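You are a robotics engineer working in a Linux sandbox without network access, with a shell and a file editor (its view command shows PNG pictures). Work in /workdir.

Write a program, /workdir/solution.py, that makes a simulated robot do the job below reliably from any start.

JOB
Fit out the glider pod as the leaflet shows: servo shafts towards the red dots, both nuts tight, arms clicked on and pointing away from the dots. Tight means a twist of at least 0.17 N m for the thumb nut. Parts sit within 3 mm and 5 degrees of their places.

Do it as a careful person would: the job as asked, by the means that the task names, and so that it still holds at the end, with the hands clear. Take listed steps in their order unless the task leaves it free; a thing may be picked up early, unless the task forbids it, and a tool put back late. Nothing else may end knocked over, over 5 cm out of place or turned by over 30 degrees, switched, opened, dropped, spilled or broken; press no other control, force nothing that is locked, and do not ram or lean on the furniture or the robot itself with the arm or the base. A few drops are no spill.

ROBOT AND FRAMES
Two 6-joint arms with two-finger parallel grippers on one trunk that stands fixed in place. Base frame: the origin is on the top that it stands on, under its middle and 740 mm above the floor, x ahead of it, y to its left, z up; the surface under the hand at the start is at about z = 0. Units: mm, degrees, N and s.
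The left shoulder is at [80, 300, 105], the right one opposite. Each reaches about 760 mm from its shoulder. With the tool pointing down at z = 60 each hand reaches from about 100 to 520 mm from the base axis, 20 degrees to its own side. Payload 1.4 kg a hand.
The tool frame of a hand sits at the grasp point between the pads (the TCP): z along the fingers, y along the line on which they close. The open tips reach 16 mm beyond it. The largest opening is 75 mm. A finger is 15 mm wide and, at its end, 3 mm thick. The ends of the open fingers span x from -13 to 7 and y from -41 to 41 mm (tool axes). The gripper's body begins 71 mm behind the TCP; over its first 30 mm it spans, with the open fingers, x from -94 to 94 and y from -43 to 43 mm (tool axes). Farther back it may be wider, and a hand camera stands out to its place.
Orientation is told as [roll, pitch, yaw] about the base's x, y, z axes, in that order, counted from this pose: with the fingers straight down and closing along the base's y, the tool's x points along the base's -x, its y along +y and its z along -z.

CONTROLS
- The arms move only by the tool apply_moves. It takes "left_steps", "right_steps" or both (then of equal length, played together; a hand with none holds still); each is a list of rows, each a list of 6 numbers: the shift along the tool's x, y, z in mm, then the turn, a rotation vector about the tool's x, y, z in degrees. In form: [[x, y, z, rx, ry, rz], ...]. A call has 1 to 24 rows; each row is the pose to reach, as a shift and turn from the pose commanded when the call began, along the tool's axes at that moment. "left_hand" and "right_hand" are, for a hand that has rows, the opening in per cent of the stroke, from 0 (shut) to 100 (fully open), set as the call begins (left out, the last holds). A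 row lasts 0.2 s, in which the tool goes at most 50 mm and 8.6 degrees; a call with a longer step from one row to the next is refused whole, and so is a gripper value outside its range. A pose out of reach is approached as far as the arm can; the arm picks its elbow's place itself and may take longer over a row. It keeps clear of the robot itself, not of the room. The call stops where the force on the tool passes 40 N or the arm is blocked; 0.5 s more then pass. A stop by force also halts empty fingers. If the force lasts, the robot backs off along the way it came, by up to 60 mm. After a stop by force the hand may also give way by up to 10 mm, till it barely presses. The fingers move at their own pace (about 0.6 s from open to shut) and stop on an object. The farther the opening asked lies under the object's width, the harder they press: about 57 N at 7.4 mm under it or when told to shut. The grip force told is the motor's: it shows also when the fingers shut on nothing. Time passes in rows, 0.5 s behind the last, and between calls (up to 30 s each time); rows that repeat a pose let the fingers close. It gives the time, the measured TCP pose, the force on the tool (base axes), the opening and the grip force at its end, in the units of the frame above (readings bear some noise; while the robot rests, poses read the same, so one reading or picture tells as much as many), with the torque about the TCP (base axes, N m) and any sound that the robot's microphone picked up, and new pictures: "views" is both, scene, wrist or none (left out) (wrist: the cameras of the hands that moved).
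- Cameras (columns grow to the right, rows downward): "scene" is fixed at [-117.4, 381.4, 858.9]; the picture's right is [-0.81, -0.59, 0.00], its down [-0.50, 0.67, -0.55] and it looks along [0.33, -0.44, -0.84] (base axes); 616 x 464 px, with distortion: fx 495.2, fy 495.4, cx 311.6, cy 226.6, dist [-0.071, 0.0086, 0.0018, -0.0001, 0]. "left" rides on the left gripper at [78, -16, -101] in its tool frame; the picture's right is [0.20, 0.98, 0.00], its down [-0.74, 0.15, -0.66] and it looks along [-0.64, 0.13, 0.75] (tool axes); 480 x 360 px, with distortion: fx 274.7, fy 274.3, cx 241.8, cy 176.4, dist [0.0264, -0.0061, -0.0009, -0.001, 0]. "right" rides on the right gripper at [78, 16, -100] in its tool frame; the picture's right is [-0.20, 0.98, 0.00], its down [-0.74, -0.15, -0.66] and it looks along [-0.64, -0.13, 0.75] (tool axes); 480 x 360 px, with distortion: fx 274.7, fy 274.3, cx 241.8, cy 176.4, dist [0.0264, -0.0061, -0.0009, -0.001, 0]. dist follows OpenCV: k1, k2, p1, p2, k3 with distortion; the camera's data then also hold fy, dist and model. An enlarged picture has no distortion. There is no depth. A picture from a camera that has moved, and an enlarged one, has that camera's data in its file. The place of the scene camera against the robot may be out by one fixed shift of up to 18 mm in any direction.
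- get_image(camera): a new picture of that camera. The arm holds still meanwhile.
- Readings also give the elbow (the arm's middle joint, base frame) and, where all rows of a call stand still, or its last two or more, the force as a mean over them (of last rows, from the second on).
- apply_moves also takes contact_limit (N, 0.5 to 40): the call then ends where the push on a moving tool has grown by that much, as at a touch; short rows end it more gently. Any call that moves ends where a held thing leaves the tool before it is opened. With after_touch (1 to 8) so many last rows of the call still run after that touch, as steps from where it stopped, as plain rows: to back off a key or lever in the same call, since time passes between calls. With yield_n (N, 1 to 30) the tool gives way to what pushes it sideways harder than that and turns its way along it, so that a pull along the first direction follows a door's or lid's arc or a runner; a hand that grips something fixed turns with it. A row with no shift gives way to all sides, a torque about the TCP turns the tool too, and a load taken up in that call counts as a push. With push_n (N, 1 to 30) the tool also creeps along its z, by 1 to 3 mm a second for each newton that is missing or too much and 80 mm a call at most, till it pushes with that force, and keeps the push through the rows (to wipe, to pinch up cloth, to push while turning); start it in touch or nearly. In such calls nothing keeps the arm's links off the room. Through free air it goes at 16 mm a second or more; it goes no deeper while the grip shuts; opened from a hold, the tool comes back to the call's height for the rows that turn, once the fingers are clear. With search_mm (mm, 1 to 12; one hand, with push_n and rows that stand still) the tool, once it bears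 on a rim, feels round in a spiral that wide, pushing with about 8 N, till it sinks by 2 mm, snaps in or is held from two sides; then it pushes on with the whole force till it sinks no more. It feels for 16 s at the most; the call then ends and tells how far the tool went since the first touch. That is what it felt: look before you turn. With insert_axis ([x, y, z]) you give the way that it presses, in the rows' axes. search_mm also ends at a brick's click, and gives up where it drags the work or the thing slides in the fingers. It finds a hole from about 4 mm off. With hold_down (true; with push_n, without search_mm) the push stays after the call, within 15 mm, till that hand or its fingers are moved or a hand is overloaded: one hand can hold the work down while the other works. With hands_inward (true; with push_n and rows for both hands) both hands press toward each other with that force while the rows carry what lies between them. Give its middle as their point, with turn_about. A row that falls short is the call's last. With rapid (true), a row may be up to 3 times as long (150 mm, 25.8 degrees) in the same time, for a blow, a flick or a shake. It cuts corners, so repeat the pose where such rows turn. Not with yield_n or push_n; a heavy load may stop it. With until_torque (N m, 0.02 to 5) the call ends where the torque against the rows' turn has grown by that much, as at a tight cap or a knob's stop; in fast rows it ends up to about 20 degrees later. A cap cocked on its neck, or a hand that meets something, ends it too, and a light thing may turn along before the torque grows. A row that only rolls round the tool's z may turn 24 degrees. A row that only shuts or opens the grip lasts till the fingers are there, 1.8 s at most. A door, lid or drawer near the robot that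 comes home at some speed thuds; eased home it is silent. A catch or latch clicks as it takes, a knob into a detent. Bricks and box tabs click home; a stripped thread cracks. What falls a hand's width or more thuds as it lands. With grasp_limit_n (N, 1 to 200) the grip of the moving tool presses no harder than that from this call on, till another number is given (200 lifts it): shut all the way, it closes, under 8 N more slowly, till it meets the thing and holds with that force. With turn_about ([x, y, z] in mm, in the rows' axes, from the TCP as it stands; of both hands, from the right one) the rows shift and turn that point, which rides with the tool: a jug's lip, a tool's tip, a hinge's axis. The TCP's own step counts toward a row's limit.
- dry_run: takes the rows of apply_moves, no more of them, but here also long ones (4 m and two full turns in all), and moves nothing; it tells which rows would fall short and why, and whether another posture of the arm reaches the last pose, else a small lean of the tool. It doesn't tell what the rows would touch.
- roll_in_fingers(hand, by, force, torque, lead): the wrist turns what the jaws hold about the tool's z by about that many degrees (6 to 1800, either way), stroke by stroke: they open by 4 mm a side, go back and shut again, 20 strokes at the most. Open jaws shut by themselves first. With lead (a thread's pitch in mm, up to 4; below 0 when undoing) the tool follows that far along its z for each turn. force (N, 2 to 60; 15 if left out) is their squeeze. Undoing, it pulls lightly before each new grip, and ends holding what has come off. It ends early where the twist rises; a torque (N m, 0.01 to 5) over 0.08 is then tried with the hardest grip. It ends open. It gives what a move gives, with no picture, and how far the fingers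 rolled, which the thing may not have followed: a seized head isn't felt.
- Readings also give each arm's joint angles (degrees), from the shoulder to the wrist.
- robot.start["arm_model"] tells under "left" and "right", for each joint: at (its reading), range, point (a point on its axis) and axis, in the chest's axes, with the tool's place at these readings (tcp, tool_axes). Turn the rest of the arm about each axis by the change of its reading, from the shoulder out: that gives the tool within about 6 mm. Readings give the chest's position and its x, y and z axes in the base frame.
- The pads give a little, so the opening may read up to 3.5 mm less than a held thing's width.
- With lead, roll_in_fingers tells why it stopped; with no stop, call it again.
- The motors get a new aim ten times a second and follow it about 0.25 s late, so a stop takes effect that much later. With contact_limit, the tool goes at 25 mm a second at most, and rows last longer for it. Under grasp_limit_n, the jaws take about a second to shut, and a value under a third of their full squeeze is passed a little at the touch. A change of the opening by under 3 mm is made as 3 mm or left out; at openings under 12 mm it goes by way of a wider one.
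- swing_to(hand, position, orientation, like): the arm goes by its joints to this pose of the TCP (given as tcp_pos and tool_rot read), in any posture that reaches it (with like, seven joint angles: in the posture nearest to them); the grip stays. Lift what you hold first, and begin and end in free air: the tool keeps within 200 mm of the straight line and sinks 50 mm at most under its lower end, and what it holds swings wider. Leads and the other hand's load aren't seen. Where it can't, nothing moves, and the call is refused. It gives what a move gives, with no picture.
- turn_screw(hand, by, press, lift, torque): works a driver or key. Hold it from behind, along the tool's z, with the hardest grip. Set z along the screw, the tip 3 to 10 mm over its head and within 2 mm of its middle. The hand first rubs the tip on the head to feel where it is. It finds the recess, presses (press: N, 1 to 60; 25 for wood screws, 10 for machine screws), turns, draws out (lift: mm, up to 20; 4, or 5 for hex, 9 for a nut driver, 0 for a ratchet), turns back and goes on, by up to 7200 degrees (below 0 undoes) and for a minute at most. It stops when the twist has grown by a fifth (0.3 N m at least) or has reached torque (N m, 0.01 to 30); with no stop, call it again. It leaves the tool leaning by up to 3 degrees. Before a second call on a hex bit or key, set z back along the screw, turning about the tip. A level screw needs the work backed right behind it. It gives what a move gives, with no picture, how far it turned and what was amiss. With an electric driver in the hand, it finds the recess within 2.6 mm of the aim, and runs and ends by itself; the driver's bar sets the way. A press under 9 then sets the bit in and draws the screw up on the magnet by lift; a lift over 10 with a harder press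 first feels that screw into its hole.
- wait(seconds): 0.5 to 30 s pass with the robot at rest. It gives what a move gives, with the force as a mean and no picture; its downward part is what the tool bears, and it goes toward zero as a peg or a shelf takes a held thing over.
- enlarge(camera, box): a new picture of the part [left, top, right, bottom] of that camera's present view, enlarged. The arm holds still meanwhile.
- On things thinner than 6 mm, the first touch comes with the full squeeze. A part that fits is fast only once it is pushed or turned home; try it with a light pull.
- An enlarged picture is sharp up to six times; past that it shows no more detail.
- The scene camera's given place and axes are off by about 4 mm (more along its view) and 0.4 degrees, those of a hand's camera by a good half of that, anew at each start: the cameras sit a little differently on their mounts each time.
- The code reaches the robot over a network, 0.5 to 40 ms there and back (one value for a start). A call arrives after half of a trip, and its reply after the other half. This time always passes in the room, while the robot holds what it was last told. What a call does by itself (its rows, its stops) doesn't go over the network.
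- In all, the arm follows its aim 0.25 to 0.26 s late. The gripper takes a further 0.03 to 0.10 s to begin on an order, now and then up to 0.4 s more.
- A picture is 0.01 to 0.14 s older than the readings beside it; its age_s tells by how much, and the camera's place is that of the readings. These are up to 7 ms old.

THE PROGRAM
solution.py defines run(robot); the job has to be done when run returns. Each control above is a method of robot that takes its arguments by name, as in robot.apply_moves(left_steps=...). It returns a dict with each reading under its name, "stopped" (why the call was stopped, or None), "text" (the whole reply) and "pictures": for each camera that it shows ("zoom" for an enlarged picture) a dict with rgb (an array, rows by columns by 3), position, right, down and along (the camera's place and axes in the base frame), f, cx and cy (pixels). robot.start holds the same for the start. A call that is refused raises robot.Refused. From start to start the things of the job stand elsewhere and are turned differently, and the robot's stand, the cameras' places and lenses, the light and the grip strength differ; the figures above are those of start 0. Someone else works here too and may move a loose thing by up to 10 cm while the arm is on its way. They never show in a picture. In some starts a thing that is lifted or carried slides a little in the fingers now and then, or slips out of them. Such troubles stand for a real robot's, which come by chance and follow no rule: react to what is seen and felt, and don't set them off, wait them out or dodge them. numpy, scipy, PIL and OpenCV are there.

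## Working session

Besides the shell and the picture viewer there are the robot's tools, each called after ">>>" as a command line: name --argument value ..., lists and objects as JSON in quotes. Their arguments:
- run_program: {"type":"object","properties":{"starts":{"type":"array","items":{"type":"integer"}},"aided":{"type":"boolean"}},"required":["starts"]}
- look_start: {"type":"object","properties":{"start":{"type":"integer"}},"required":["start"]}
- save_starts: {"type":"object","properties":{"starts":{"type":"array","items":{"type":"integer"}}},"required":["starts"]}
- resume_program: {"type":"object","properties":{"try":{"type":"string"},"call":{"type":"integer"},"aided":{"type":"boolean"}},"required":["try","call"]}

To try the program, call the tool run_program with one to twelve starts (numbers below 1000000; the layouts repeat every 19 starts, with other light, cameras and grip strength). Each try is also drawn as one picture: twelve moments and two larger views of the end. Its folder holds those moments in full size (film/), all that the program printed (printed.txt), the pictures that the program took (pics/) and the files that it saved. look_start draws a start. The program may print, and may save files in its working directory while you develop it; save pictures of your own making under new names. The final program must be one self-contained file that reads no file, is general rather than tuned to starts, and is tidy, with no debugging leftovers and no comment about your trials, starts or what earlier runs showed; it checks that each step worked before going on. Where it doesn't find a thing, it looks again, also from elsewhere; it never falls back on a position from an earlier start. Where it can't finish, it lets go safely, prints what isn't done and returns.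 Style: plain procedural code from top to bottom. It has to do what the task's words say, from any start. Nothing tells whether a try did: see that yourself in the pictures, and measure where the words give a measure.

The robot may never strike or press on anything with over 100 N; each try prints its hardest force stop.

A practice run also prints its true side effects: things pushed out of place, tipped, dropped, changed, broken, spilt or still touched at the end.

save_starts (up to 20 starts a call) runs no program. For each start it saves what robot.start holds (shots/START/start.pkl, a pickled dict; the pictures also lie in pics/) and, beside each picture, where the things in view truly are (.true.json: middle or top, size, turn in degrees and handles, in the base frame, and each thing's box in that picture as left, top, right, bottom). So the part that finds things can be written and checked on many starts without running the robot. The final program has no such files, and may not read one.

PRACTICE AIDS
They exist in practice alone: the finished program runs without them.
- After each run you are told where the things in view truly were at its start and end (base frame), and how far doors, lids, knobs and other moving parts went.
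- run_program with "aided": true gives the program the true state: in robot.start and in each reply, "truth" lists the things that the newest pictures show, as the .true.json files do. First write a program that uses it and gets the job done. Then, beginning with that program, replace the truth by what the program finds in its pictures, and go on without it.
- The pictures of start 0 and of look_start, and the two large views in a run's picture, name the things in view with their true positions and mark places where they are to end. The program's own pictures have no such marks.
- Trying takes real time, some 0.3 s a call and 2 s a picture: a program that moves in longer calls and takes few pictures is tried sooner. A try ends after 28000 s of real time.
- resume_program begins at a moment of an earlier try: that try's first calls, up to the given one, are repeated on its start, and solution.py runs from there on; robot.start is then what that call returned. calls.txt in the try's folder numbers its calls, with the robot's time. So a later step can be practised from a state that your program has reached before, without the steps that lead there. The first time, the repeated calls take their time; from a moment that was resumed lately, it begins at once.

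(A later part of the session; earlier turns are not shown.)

```bash
cd /workdir && sed -n 1300,1660p solution.py
```

```text
    past = 2 if grip.opening > grip.width + 10 else 0.5   # a narrow grip is the last resort
    over, near, end = lifted(hand, tool), solve(hand, raised(tool, grip.over), 0), solve(hand, shifted(-past, 0, -past) @ tool, 0)
    return all(joints is not None for joints in (over, near, end)) and passable(
        job, hand, [*np.linspace(hand.joints, over, 7)[1:], *np.linspace(over, near, 4)[1:], end])


def unseen(job, kind, pose, eye):
    """The share of a thing beside the pod that the pod hides from the eye."""
    return behind_pod(job, carried(pose, OUTLINES[kind][:, :3]), eye).mean() if pose[2, 3] < 30 else 0


def pick_cost(job, hand, thing, pose, grip, margin=2.5, most=np.inf):
    """How awkward it is to take the thing at this pose with this grip; infinite where it can't be done, or passes the most."""
    tool, points = pose @ grip.pose, hand_points(grip.opening)
    points, rear = carried(tool, points), carried(tool, points[points[:, 2] < -20])
    low = points[points[:, 2] < 10]
    clutter = max(0, 5 - on_map(job.free_distance, low).min()) if len(low) else 0
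    eye = carried(raised(tool, grip.over), CAMERA_PLACE[hand.name])
    cost = 0.5 * clutter + 0.6 * np.clip((on_map(job.wide_heights, rear) - rear[:, 2]).max(), 0, 10)
    cost += 8 * unseen(job, thing.kind, pose, eye)
    if rear[:, 2].min() < 1.5 or cost > most or not reaches(hand, tool, grip.over, margin):
        return np.inf
    room = clearance(job, points, thing)
    cost += 0.8 * max(0, 10 - room) + 2 * max(0, 4 - room)
    return grip.cost + cost if room > 1 and cost <= most and allowed(job, hand, tool, grip) else np.inf


def fitting_pose(job, hand, thing, goal, grip, margin=2.5):
    """The goal, turned as the thing's shape allows, that this hand and grip reach best; or None."""
    if thing.kind == "nut" and grip.lean or thing.kind == "servo" and grip.width > 20:
        return None
    poses = [goal @ shifted(rz=turn) for turn in TURNS[thing.kind]]
    poses.sort(key=lambda pose: abs(wrapped(yaw_of(pose @ grip.pose @ DOWN) - bearing(hand, goal[:3, 3]))))
    tool = poses[0] @ grip.pose
    if reaches(hand, tool, max(DEPTHS[thing.kind] + 6, grip.over), margin) and clearance(job, carried(tool, BODY)) > 5:
        return poses[0]
    return None


def free_places(job, thing, middle):
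    """Places on the table with room for the thing; those near a middle and with room to spare come first."""
    places = np.array([(x, y, 0) for x in range(90, 480, 15) for y in range(-420, 421, 15)], float)
    room = np.minimum(on_map(job.free_distance, places) - (27 if thing.kind in ("nut", "arm") else 37),
                      clearances(job, places + (0, 0, 10), thing) - 42)
    chosen = []
    for k in np.argsort(norm(places - middle, axis=1) - 1.5 * np.minimum(room, 25)):
        if room[k] > 0 and all(norm(places[k] - other) > 40 for other in chosen):
            chosen.append(places[k])
    return chosen


def failures(job, hand, tool):
    """How often this hand has failed with the part when it came from this side."""
    return sum(other is hand and norm(as_step(inv(tool) @ pose)[3:]) < 11 for other, pose in job.tried)


def ranked(job, thing, pose, grips, most=np.inf):
    """The cost, hand and grip of all that can take the thing at this pose, the best first; what has failed counts less."""
    holds = [(pick_cost(job, hand, thing, pose, grip, most=most) + 3 * failures(job, hand, pose @ grip.pose), hand, grip)
             for hand in job.hands for grip in grips]
    return sorted((one for one in holds if one[0] < np.inf), key=lambda one: one[0])


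def put_downs(job, thing, holds, turn, places):
    """The ways to take the thing by one of these holds and set it down at one of the places with this turn from upright."""
    resting = at_rest(thing.kind, turn)
    for place in places:
        for cost, hand, grip in holds:
            for roll in (0, 45, -45, 70, -70, 95, -95):
                pose = shifted(*place, rz=bearing(hand, place) + roll - yaw_of(resting @ grip.pose @ DOWN)) @ resting
                if pick_cost(job, hand, thing, pose, grip, 4, 2.9) < np.inf:
                    yield SimpleNamespace(thing=thing, hand=hand, grip=grip, pose=pose, aim="stop", cost=cost + 20)


def plan_turn(job, thing, spare):
    """How to turn a tumbled thing toward upright; failing that, how to bring it where there is room, or the other hand gets it."""
    grips, after = tumbled_grips(thing.kind, thing.lie, spare), thing.lie.after
    turning = [grip for grip in grips if carried(at_rest(thing.kind, after) @ grip.pose, hand_points(75))[:, 2].min() > -1.5]
    places, passing = free_places(job, thing, thing.pose[:3, 3]), None
    spins = range(0, 360, 30) if thing.kind == "nut" and tilt_of(thing.pose) < 1 else [0]   # upside down, it is alike from all sides
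    for pose in [thing.pose @ shifted(rz=spin) for spin in spins]:
        for way in put_downs(job, thing, ranked(job, thing, pose, turning, 3), after, places):
            thing.pose = pose
            return way
    holds = ranked(job, thing, thing.pose, grips)
    holds = [next(one for one in holds if one[1] is hand) for hand in job.hands if any(one[1] is hand for one in holds)]
    for way in put_downs(job, thing, holds, thing.lie.turn, places):
        if any(put_downs(job, thing, ranked(job, thing, way.pose, turning, 1.5), after, places)):
            return way
        if not passing and len(holds) == 1 and any(hand is not way.hand for _, hand, _ in ranked(job, thing, way.pose, grips, 1.5)):
            passing = way
    return passing


def steep(thing, grip):
    """Tells whether the hand leans too far to see where an arm's hub is, and to push it on straight."""
    return thing.kind == "arm" and abs(grip.lean) > 25


def plan_carry(job, thing, goal, spare):
    """How to bring an upright thing to the goal; failing a good way, to where it can be gripped for that, or at least more easily."""
    grips, direct, passing = grips_for(thing.kind, spare), None, None
    holds = ranked(job, thing, thing.pose, grips)
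    for cost, hand, grip in sorted(holds, key=lambda hold: steep(thing, hold[2])):
        pose = fitting_pose(job, hand, thing, goal, grip)
        if pose is not None:
            direct = SimpleNamespace(thing=thing, hand=hand, grip=grip, pose=pose, aim="fit", cost=cost)
            break
    if thing.kind == "frame" or direct and not steep(thing, direct.grip) and direct.cost - direct.grip.cost < holds[0][0] + 6.5:
        return direct
    plain = [grip for grip in grips if grip.lean in (0, 12)]
    fitting = [(hand, grip) for hand in job.hands for grip in plain if fitting_pose(job, hand, thing, goal, grip, 4) is not None]
    places = free_places(job, thing, (thing.pose[:3, 3] + goal[:3, 3]) / 2 - (60, 0, 0))
    for way in put_downs(job, thing, holds[:3], (0, 0, 0), places):
        if any(pick_cost(job, hand, thing, way.pose, grip, 7, 3) < 3.5 for hand, grip in fitting):
            return way
        if not passing and holds[0][0] > 3 and any(pick_cost(job, way.hand, thing, way.pose, grip, 7, 1) < 2 for grip in plain):
            passing = way
    return direct or passing


def plan_drag(job, thing):
    """How to draw a thing that the fingers can't get round over the table, into the open."""
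    centre, corners = carried(thing.pose, CENTRES[thing.kind]) * (1, 1, 0), carried(thing.pose, np.vstack(SHAPES[thing.kind]))
    holds, least = ranked(job, thing, thing.pose, touches(thing)), min(3, clearance(job, corners, thing) - 1)
    for place in free_places(job, thing, centre):
        shifts = np.linspace(0, place - centre, 8)[1:]
        open_way = clearance(job, np.vstack([corners + shift for shift in shifts]), thing) > least
        if 25 < norm(place - centre) < 130 and open_way and not on_map(job.heights, centre + shifts[3:]).any():
            for cost, hand, grip in holds[:6]:
                if all(pick_cost(job, hand, thing, shifted(*shift) @ thing.pose, grip) < np.inf for shift in shifts[::3]):
                    return SimpleNamespace(thing=thing, hand=hand, grip=grip, pose=shifted(*place - centre) @ thing.pose,
                                           aim="drag", cost=cost + 60)
    return None


def plan(job, thing, goal):
    """How to go on with the thing: hand, grip, the pose to bring it to, and whether that is to fit, stop or drag it there."""
    for spare, cost in ((19, 0), (9, 10)):
        way = plan_turn(job, thing, spare) if thing.lie and thing.lie.after else plan_carry(job, thing, goal, spare)
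        if way:
            way.cost += cost
            return way
    on_table = thing.lie or thing.kind in LIES and thing.pose[2, 3] < 6
    return plan_drag(job, thing) if on_table and thing.state == "loose" else None


# ---------------------------------------------------------------- picking up and putting down

def middle_of(thing):
    return carried(thing.pose, (0, 0, 0.7 * HEIGHTS[thing.kind]))


def find_tumbled(view, thing):
    """Corrects a tumbled thing's pose across the line of sight. Tells whether it is where it was thought to be."""
    if not shows(view, middle_of(thing)):
        return True
    one = aligned(ballots_for([view], thing.kind)[0], thing.kind, thing.pose)
    if one.share < 0.4 or norm(one.pose[:3, 3] - thing.pose[:3, 3]) > 8:
        return False
    thing.pose = one.pose
    return True


def find_again(job, hand, thing):
    """Looks closely at a loose thing and corrects its pose. Tells whether it is, as far as shows, where it was thought to be."""
    views = look(job, hand, middle_of(thing), 75 if thing.kind == "frame" else 38)
    if thing.lie:
        return find_tumbled(views[1], thing)
    guesses, spotted = [(thing.pose, 4), (thing.pose, 8)], spot_anywhere(job, views[0], thing.kind)
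    for one in spotted:
        turn = yaw_of(inv(one.pose) @ thing.pose)
        if apart(one.pose, thing.pose) < 15 and (thing.kind == "nut" or abs(turn) < 15):
            guesses.append((levelled(one.pose) @ shifted(rz=turn if thing.kind == "nut" else 0), 2))
    if thing.kind in RESTS:   # its neighbours on the holder show better from here than from afar
        note(job, views[0], thing.kind, [one for one in spotted if 30 < apart(one.pose, thing.pose) < 120], 0)
    outlines = [OUTLINES[thing.kind]]
    if thing.kind == "nut":   # from straight above, its face may mirror the light and look white
        outlines.append(nut_outline(BRIGHT))
    for outline in outlines:
        fits = [fit(views, outline, guess, (5, 5, 4, 0.05, 0.05, 8), reach, solids_at(thing.kind, guess)) for guess, reach in guesses]
        best = max(fits, key=lambda one: one.hits)
        if best.share > KNOWN[thing.kind] and best.hits > 0.5 * len(outline):
            thing.pose, thing.state, thing.score = settled(job, views[1], thing.kind, best.pose), "loose", np.inf
            return True
    if thing.state == "loose" and unseen(job, thing.kind, thing.pose, views[0].camera[:3, 3]) > 0.3:
        return True
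    forget(job, thing)
    return False


def find_held(hand, views):
    """Corrects how the held thing sits in the fingers, down which it may have slid. Tells whether it is there."""
    thing = hand.held
    views = [SimpleNamespace(**{**vars(view), "hidden": None}) for view in views]
    pivot = inv(thing.in_hand) @ shifted(z=10)
    tries = [(0, (3, 0.6, 3, 0.7, 4, 0.7), 2.5, 4)]
    if thing.kind in FLAT:
        tries = [(0, (1, 1, 0.02, 0.1, 0.05, 4), 2.5, 1.2), (0, (3, 1, 3, 0.3, 4, 4), 3, 4)]
    best, needed, outlines = None, KNOWN[thing.kind] - 0.16, [OUTLINES[thing.kind]]
    if thing.kind == "nut":   # the yellow pod behind it leaves its rim no telling colour
        needed, outlines = 0.3, outlines + [nut_outline(ANY)]
    for sunk, spread, reach, shift in tries + [(sunk, (4, 1, 4, 1, 8, 4), 6, 20) for sunk in (0, 6)]:
        guess = raised(thing.pose, -sunk)
        fits = [fit(views, outline, guess, spread, reach, solids_at(thing.kind, guess), pivot) for outline in outlines]
        one = max(fits, key=lambda fitted: fitted.share)
        moved = one.pose[:3, 3] - thing.pose[:3, 3]
        if one.share > needed and norm(moved) < shift and moved[2] < 4:
            best, needed = one.pose, one.share + 0.2
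    if best is not None:
        thing.pose, thing.in_hand = best, inv(true_tool(hand)) @ best
    return best is not None


def holding(hand, grip):
    return grip.width - 5 < hand.width < grip.width + 3


def hover(job, hand, tool, grip):
    """Takes the other arm out of the way and this open hand high over a pose. Tells whether it got there."""
    park_other(job, hand)
    calibrate(hand)
    return travel(job, hand, lifted(hand, tool), grip.opening)


def come_near(job, hand, tool, grip):
    """Takes the fingers to just above what they are to grip at this pose. Tells whether they got there."""
    over = solve(hand, raised(tool, grip.over), 1)
    if over is None or not follow(job, hand, between(hand, hand.joints, over), pace=15):
        return False
    return true_tool(hand)[2, 3] < tool[2, 3] + grip.over + 9


def grasp(job, hand, tool, grip):
    """Lowers the fingers to this pose and shuts them, anew if they end too high or too low. Tells whether they hold."""
    glide(job, hand, raised(tool, 5), 8)
    for _ in range(4):
        glide(job, hand, tool, 3)
        if norm(true_tool(hand)[:3, 3] - tool[:3, 3]) > grip.play + 3:
            break
        stand(job, hand, 1, 0)
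        found = holding(hand, grip)
        if found and abs(true_tool(hand)[2, 3] - tool[2, 3]) < grip.play:
            return True
        stand(job, hand, 1, grip.opening)
        if not found:
            break
    rise(job, hand, grip.over + 6)
    return False


def approach(job, way):
    """Brings the fingers close over the thing, by sight. Tells whether it is there."""
    thing, hand, grip = way.thing, way.hand, way.grip
    if not hover(job, hand, thing.pose @ grip.pose, grip):
        return False
    _, down, depth = carried(inv(true_tool(hand) @ hand.mount), middle_of(thing))
    if abs(down) < 0.52 * depth and not thing.lie and not find_again(job, hand, thing):
        return False
    for _ in range(3):
        if not come_near(job, hand, thing.pose @ grip.pose, grip) or not find_again(job, hand, thing):
            return False
        if apart(true_tool(hand), thing.pose @ grip.pose) < 3:
            return True
    return False


def drag(job, way):
    """Presses lightly on the thing under the fingers and draws it over the table."""
    thing, hand = way.thing, way.hand
    strike_off(job, thing)
    glide(job, hand, thing.pose @ way.grip.pose, 3)
    push(job, hand, 4)
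    tool, thing.pose = true_tool(hand), way.pose
    end = shifted(*(way.pose @ way.grip.pose - tool)[:2, 3]) @ tool
    glide(job, hand, end, 6, push_n=4, insert_axis=(-tool[2, :3]).tolist())
    ease_off(job, hand)
    rise(job, hand, way.grip.over)


def lift_off(job, hand, tool, grip):
    """Lifts the held thing over this pose, or lets go where it is fast to something. Tells whether it came along."""
    gripped_at = true_tool(hand)[2, 3]
    for _ in range(3):
        glide(job, hand, raised(tool, grip.over + 2), 6)
        if true_tool(hand)[2, 3] > gripped_at + grip.over / 2:
            return holding(hand, grip)
        if stand(job, hand, 2)[hand.name + "_ft_force"][2] < -12:
            break
    rise(job, hand, -grip.over)
    let_go(job, hand, grip)
    return False


def pick(job, way):
    """Takes the thing under the fingers and lifts it a little. Tells whether the hand holds it."""
    thing, hand, grip = way.thing, way.hand, way.grip
    way.origin, tool = thing.pose, thing.pose @ grip.pose
    if not grasp(job, hand, tool, grip):
        return False
    strike_off(job, thing)
    thing.state, thing.in_hand, hand.held = "held", inv(true_tool(hand)) @ thing.pose, thing
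    thing.in_hand[1, 3] = inv(grip.pose)[1, 3]   # the fingers have centred it
    if thing.lie and not thing.lie.after:
        thing.lie = None
    return lift_off(job, hand, tool, grip) and (bool(thing.lie) or find_held(hand, look(job, hand, middle_of(thing), 45)))


def let_go(job, hand, grip):
    """Opens the fingers and takes them up off the thing."""
    if hand.held:
        hand.held.state, hand.held = "loose", None
    stand(job, hand, 1, min(grip.width + 12, WIDEST))
    above = raised(true_tool(hand), grip.over + 8)
    for _ in range(3):
        glide(job, hand, above, 6)
        if true_tool(hand)[2, 3] > above[2, 3] - 6:
            break


def swing_down(job, hand):
    """Lets a servo arm that stands on its tip swing between lightly shut fingers, till its hub is on the table."""
    pose, path = hand.held.pose, [true_tool(hand)]
    hub, tip = carried(pose, [(0, 0, 5), (-27, 0, 8)])
    for angle in range(12, 73, 12):   # the hand leans less as it sinks
        shift = carried(turned_about(tip, angle * pose[:3, 1]), hub) - hub - (0, 0, 3)
        path.append(shifted(*shift) @ turned_about(hub, -0.4 * angle * pose[:3, 1]) @ path[0])
    stand(job, hand, 3, 0, grasp_limit_n=3)
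    trace(job, hand, path, 3)
    stand(job, hand, 1, hand.width + 8, grasp_limit_n=200)


def put_down(job, way, pose):
    """Sets the held thing down at this pose, unless the hand lands on something first. Tells whether it is upright there."""
    thing, hand = way.thing, way.hand
    if not travel(job, hand, solve(hand, raised(pose @ way.grip.pose, way.grip.over), 0.5)) or hand.width < SHUT:
        return False
    if not thing.lie:
        find_held(hand, look(job, hand, middle_of(thing), 45))
    tool = pose @ inv(thing.in_hand)
    if not glide(job, hand, raised(tool, 5), 6) and hand.width < SHUT:
        return False
    glide(job, hand, raised(tool, -4), 2)
    if true_tool(hand)[2, 3] > tool[2, 3] + 6 and pose is not way.origin:
        set_heights(job, np.maximum(job.heights, 5.0 * footprint(pose, np.full(3, 10))))   # this place isn't chosen again
        rise(job, hand, way.grip.over)
        return False
    if thing.kind == "arm" and pose[2, 0] > 0.9:
        swing_down(job, hand)
    let_go(job, hand, way.grip)
    if thing.lie:
        return False
    thing.pose = levelled(thing.pose)
    return find_again(job, hand, thing)


# ---------------------------------------------------------------- fitting the parts

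PITCH, TIGHT = 0.8, 0.3   # of the thumb nuts, in mm and N m
# How far over its place a part stands when the fingers have brought it in, how far at most, and the push that gets it there.
ENTERED = {"servo": (1.8, 6, 10), "frame": (1.8, 5, 10), "nut": (6.5, 7.5, 6), "arm": (2.2, 2.2, 8), "battery": (1.5, 5, 10)}
```

```bash
cd /workdir && sed -n 1660,1925p solution.py
```

```text
ENTERED = {"servo": (1.8, 6, 10), "frame": (1.8, 5, 10), "nut": (6.5, 7.5, 6), "arm": (2.2, 2.2, 8), "battery": (1.5, 5, 10)}


def line_up(job, hand, pose):
    """Brings the held thing down to a pose close over the pod, by sight of both. Tells whether it could see them."""
    located, thing = False, hand.held
    stops = [shifted(z=height) for height in (8, 4, 2, 0, 0, 0)]
    if thing.kind == "frame":   # it hides the pod, which is therefore looked at from beside
        stops.insert(0, shifted(-55, 0, 10))
    for stop in stops:
        glide(job, hand, stop @ pose @ inv(thing.in_hand), 8)
        views = look(job, hand, middle_of(thing), 45)
        if not find_held(hand, views):
            return False
        located |= relocate(job, views)
        miss = as_step(inv(pose) @ thing.pose)
        if stop[2, 3] < 4 and norm(miss[:2]) < 0.6 and abs(miss[3:]).max() < 0.6:
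            break
    return located


def height_over(way):
    return way.thing.pose[2, 3] - way.pose[2, 3]


def snapped(job):
    """Tells whether a servo arm was heard to snap on, and not to pop off after that."""
    sounds = " ".join(job.heard)
    return max(sounds.rfind("snap"), sounds.rfind("click")) > sounds.rfind("pop")


def enter(job, way):
    """Lowers the part into its place, feeling for it where it keeps landing on a rim. Tells whether it went in."""
    hand, kind = way.hand, way.thing.kind
    snug, slack, force = ENTERED[kind]
    for attempt in range(5):
        if not holding(hand, way.grip) or not line_up(job, hand, raised(way.pose, DEPTHS[kind] + 2)):
            return False
        job.heard = []
        rise(job, hand, snug - 5.5 - height_over(way), 2.5)
        if height_over(way) > snug:
            push(job, hand, force)
        if height_over(way) > slack and attempt:
            push(job, hand, force, search_mm=4)
        ease_off(job, hand)
        sunk = height_over(way) < slack + attempt * (kind == "arm")   # how high an arm sits in the fingers shows poorly
        if snapped(job) and kind == "arm" or sunk and apart(way.thing.pose, way.pose) < 4:
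            return holding(hand, way.grip)
        rise(job, hand, DEPTHS[kind] + 12 - height_over(way), 4)
    return False


def click_on(job, way):
    """Pushes the arm down its shaft till it snaps. Tells whether it did; if not, it is lifted off again."""
    hand = way.hand
    for force, options in ((14, {}), (20, {}), (8, {"search_mm": 3}), (23, {})):
        if not snapped(job) and holding(hand, way.grip):
            push(job, hand, force, **options)
    ease_off(job, hand)
    if snapped(job):
        return True
    lift_off(job, hand, true_tool(hand), way.grip)
    return False


def roll_range(hand, tool):
    """How far the tool can roll from this pose, backward and forward."""
    limits = []
    for step in (-5, 5):
        angle = 0
        while abs(angle) < 80 and solve(hand, tool @ shifted(rz=angle + step), 3) is not None:
            angle += step
        limits.append(angle)
    return limits


def roll_of(hand, tool):
    return yaw_of(inv(tool) @ true_tool(hand))


def roll_to(job, hand, tool, angle, **options):
    """Rolls about the axis of this pose to an angle from it. Tells whether it got there."""
    start = roll_of(hand, tool)
    angles = np.linspace(start, angle, int(abs(angle - start) / 7) + 2)[1:]
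    path = [solve(hand, tool @ shifted(rz=one), 0) for one in angles]
    return follow(job, hand, [joints for joints in path if joints is not None], **options)


def twist(job, hand, turn):
    """Rolls the tool by a few degrees. Gives the torque against it."""
    return act(job, hand, [(0, 0, 0, 0, 0, turn)] * 4)[hand.name + "_moment"][2]


def screw_down(job, way):
    """Turns the nut that the hand holds on its stud, stroke by stroke. Tells whether it got tight."""
    hand, height = way.hand, height_over(way)
    back, forth = roll_range(hand, raised(way.pose, height / 2) @ way.grip.pose)
    hand.held, way.thing.state, idle = None, "loose", []
    for _ in range(3600 // (forth - back) + 2):
        tool = raised(way.pose, height) @ way.grip.pose
        start = roll_of(hand, tool)
        free = roll_to(job, hand, raised(tool, -1), forth, until_torque=0.15)
        if free:
            idle.append(twist(job, hand, 1))
        while not free and roll_of(hand, tool) < forth and holding(hand, way.grip):
            if twist(job, hand, 3) > np.median(idle or [0.1]) + TIGHT:
                return True
        height = max(0, height - PITCH * (roll_of(hand, tool) - start) / 360)
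        stand(job, hand, 1, way.grip.width + 10)
        roll_to(job, hand, tool, back)
        glide(job, hand, tool @ shifted(rz=back))
        stand(job, hand, 1, 0)
        if not holding(hand, way.grip):
            break
    return False


def in_place(job, hand, thing, goal):
    """Looks how a part lies on the pod, if need be from several sides. Tells whether that is as it should."""
    play, tilt = 1.5 if thing.kind == "battery" else 0.1, 0.1 if thing.kind in FLAT else 2
    tool = true_tool(hand)
    for turn in (0, 25, -25):
        if turn and not travel(job, hand, lifted(hand, tool @ shifted(rz=turn))):
            continue
        thing.pose = goal
        views = look(job, hand, carried(goal, (0, 0, HEIGHTS[thing.kind])), 45)
        relocate(job, views)
        fits = [fit(views, OUTLINES[thing.kind], goal, (play, play, 3, tilt, tilt, 3), reach, solids_of(job.things)) for reach in (3, 1.5)]
        one = max(fits, key=lambda fitted: fitted.hits)
        thing.pose, miss = one.pose, as_step(inv(goal) @ one.pose)
        if one.share > KNOWN[thing.kind] - 0.05 and norm(miss[:2]) < 2.8 and abs(miss[2]) < 2.2 and abs(miss[3:]).max() < 4:
            return True
    return False


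def tighten_again(job, way):
    """Takes hold of a nut on its stud anew and turns it on, twice if need be. Tells whether it is tight and in its place."""
    thing, hand, tool = way.thing, way.hand, way.pose @ way.grip.pose
    for _ in range(2):
        if hover(job, hand, tool, way.grip) and come_near(job, hand, raised(tool, 5), way.grip):
            relocate(job, look(job, hand, middle_of(thing), 45))
            thing.pose = raised(way.pose, np.clip(height_over(way), 0, 6))
            if grasp(job, hand, thing.pose @ way.grip.pose, way.grip):
                tight = screw_down(job, way)
                let_go(job, hand, way.grip)
                if in_place(job, hand, thing, way.pose) and tight:
                    return True
    return False


def install(job, way):
    """Takes the held part to the pod and makes it fast. Tells whether it is in its place."""
    thing, hand = way.thing, way.hand
    over = lifted(hand, raised(way.pose, DEPTHS[thing.kind] + 14) @ inv(thing.in_hand), 0)
    if not travel(job, hand, over) or not enter(job, way) or thing.kind == "arm" and not click_on(job, way):
        return False
    tight = thing.kind != "nut" or screw_down(job, way)
    let_go(job, hand, way.grip)
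    return in_place(job, hand, thing, way.pose) and tight or thing.kind == "nut" and tighten_again(job, way)


# ---------------------------------------------------------------- the job

def choose(job, kind, goal):
    """The best way to bring a loose part of this kind to the goal; where there is none, it looks around anew."""
    for turned in (6, -10, 14, None):
        loose = [thing for thing in job.things if thing.kind == kind and thing.state == "loose"]
        doubtful = [thing for thing in job.things if thing.kind == kind and thing.state == "doubtful"]
        for things in ([thing for thing in loose if apart(thing.pose, goal) < 20], loose, doubtful):
            ways = [way for way in (plan(job, thing, goal) for thing in things) if way]
            if ways:
                return min(ways, key=lambda way: way.cost)
        if turned is not None:
            for hand in job.hands:
                views = survey(job, hand, turned)
                map_table(job, views)
                search(job, hand, kind, views)
                if turned != 6:
                    notice(job, views, [kind], SURE[kind] - KNOWN[kind] + 0.04)
    raise Unfinished("no %s is to be found within reach" % kind)


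def empty_hand(job, way):
    """Sets down what is still in the fingers, or forgets what has left them."""
    thing, hand = way.thing, way.hand
    if hand.held and hand.width > SHUT:
        ease_off(job, hand)
        if thing.kind == "arm" and not thing.lie:   # it is safer on the table than on its holder's thin peg
            spares = put_downs(job, thing, [(0, hand, way.grip)], (0, 0, 0), free_places(job, thing, thing.pose[:3, 3]))
            way.origin = next((spare.pose for spare in spares), way.origin)
    for _ in range(2):
        if hand.held and hand.width > SHUT:
            put_down(job, way, way.origin)
    if hand.held and hand.width > SHUT:
        raise Unfinished("the %s can't be set down" % thing.kind)
    if hand.held:
        forget(job, thing)
        hand.held = None


def fit_part(job, kind, goal):
    """Brings one part to its place, by stops on the table where it needs another grip. Gives the way that did it."""
    job.tried = []
    for _ in range(16):
        way = job.way = choose(job, kind, goal)
        attempt, from_afar = (way.hand, way.thing.pose @ way.grip.pose), way.thing.score < np.inf
        near = approach(job, way)
        if from_afar and way.thing.score == np.inf and (not near or way.aim == "drag"):
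            continue   # now that its exact place is known, another grip may do
        if near and way.aim == "drag":
            drag(job, way)
        elif not near or not pick(job, way):
            job.tried.append(attempt)
        elif way.aim == "fit":
            if install(job, way):
                way.thing.state = "fitted"
                return way
            job.tried.append(attempt)
        elif put_down(job, way, way.pose):
            continue
        empty_hand(job, way)
        look_around(job, way.hand, way.thing)
    raise Unfinished("the %s doesn't go into its place" % kind)


def fit_out(job):
    """Takes the leaflet's steps in their order, and looks at the end whether all that shows is still in its place."""
    ways = []
    for kind, goal in goals(job.pod.pose):
        ways.append(fit_part(job, kind, goal))
        nuts = [way for way in ways if way.thing.kind == "nut"]
        if kind == "nut" and len(nuts) == len(STUDS):   # the frame settles under the second nut, which may slacken the first
            if not tighten_again(job, nuts[0]):
                raise Unfinished("the first nut doesn't stay tight")
            nuts[0].thing.state = "fitted"
    for way in ways[len(POCKETS):-1]:
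        if not hover(job, way.hand, way.pose @ way.grip.pose, way.grip) or not in_place(job, way.hand, way.thing, way.pose):
            way.thing.state = "loose"
    if any(way.thing.state != "fitted" for way in ways):
        raise Unfinished("not all parts are seen to have stayed in their places")


def new_job(robot):
    return SimpleNamespace(
        robot=robot, hands=[new_hand(robot.start, name) for name in ("left", "right")], things=[], heard=[], tried=[], way=None,
        shown=np.zeros((len(LEVELS), *MAP_SHAPE), bool), clear=np.zeros((len(LEVELS), *MAP_SHAPE), bool),
        bright=np.zeros(MAP_SHAPE, bool), leaflet_distance=np.full(MAP_SHAPE, 500.0))


def run(robot):
    job = new_job(robot)
    try:
        take_stock(job)
        fit_out(job)
        print("The pod is fitted out.")
    except (Unfinished, robot.Refused) as trouble:
        fitted = [thing.kind for thing in job.things if thing.state == "fitted"]
        missing = ["%s (%d)" % (kind, count - fitted.count(kind)) for kind, count in COUNTS.items() if fitted.count(kind) < count]
        print("Stopped: %s. Not fitted: %s." % (trouble, ", ".join(missing)))
    for hand in job.hands:
        try:
            if hand.held:
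                empty_hand(job, job.way)
            park(job, hand)
        except (Unfinished, robot.Refused) as trouble:
            print("The %s hand stays where it is: %s." % (hand.name, trouble))
```

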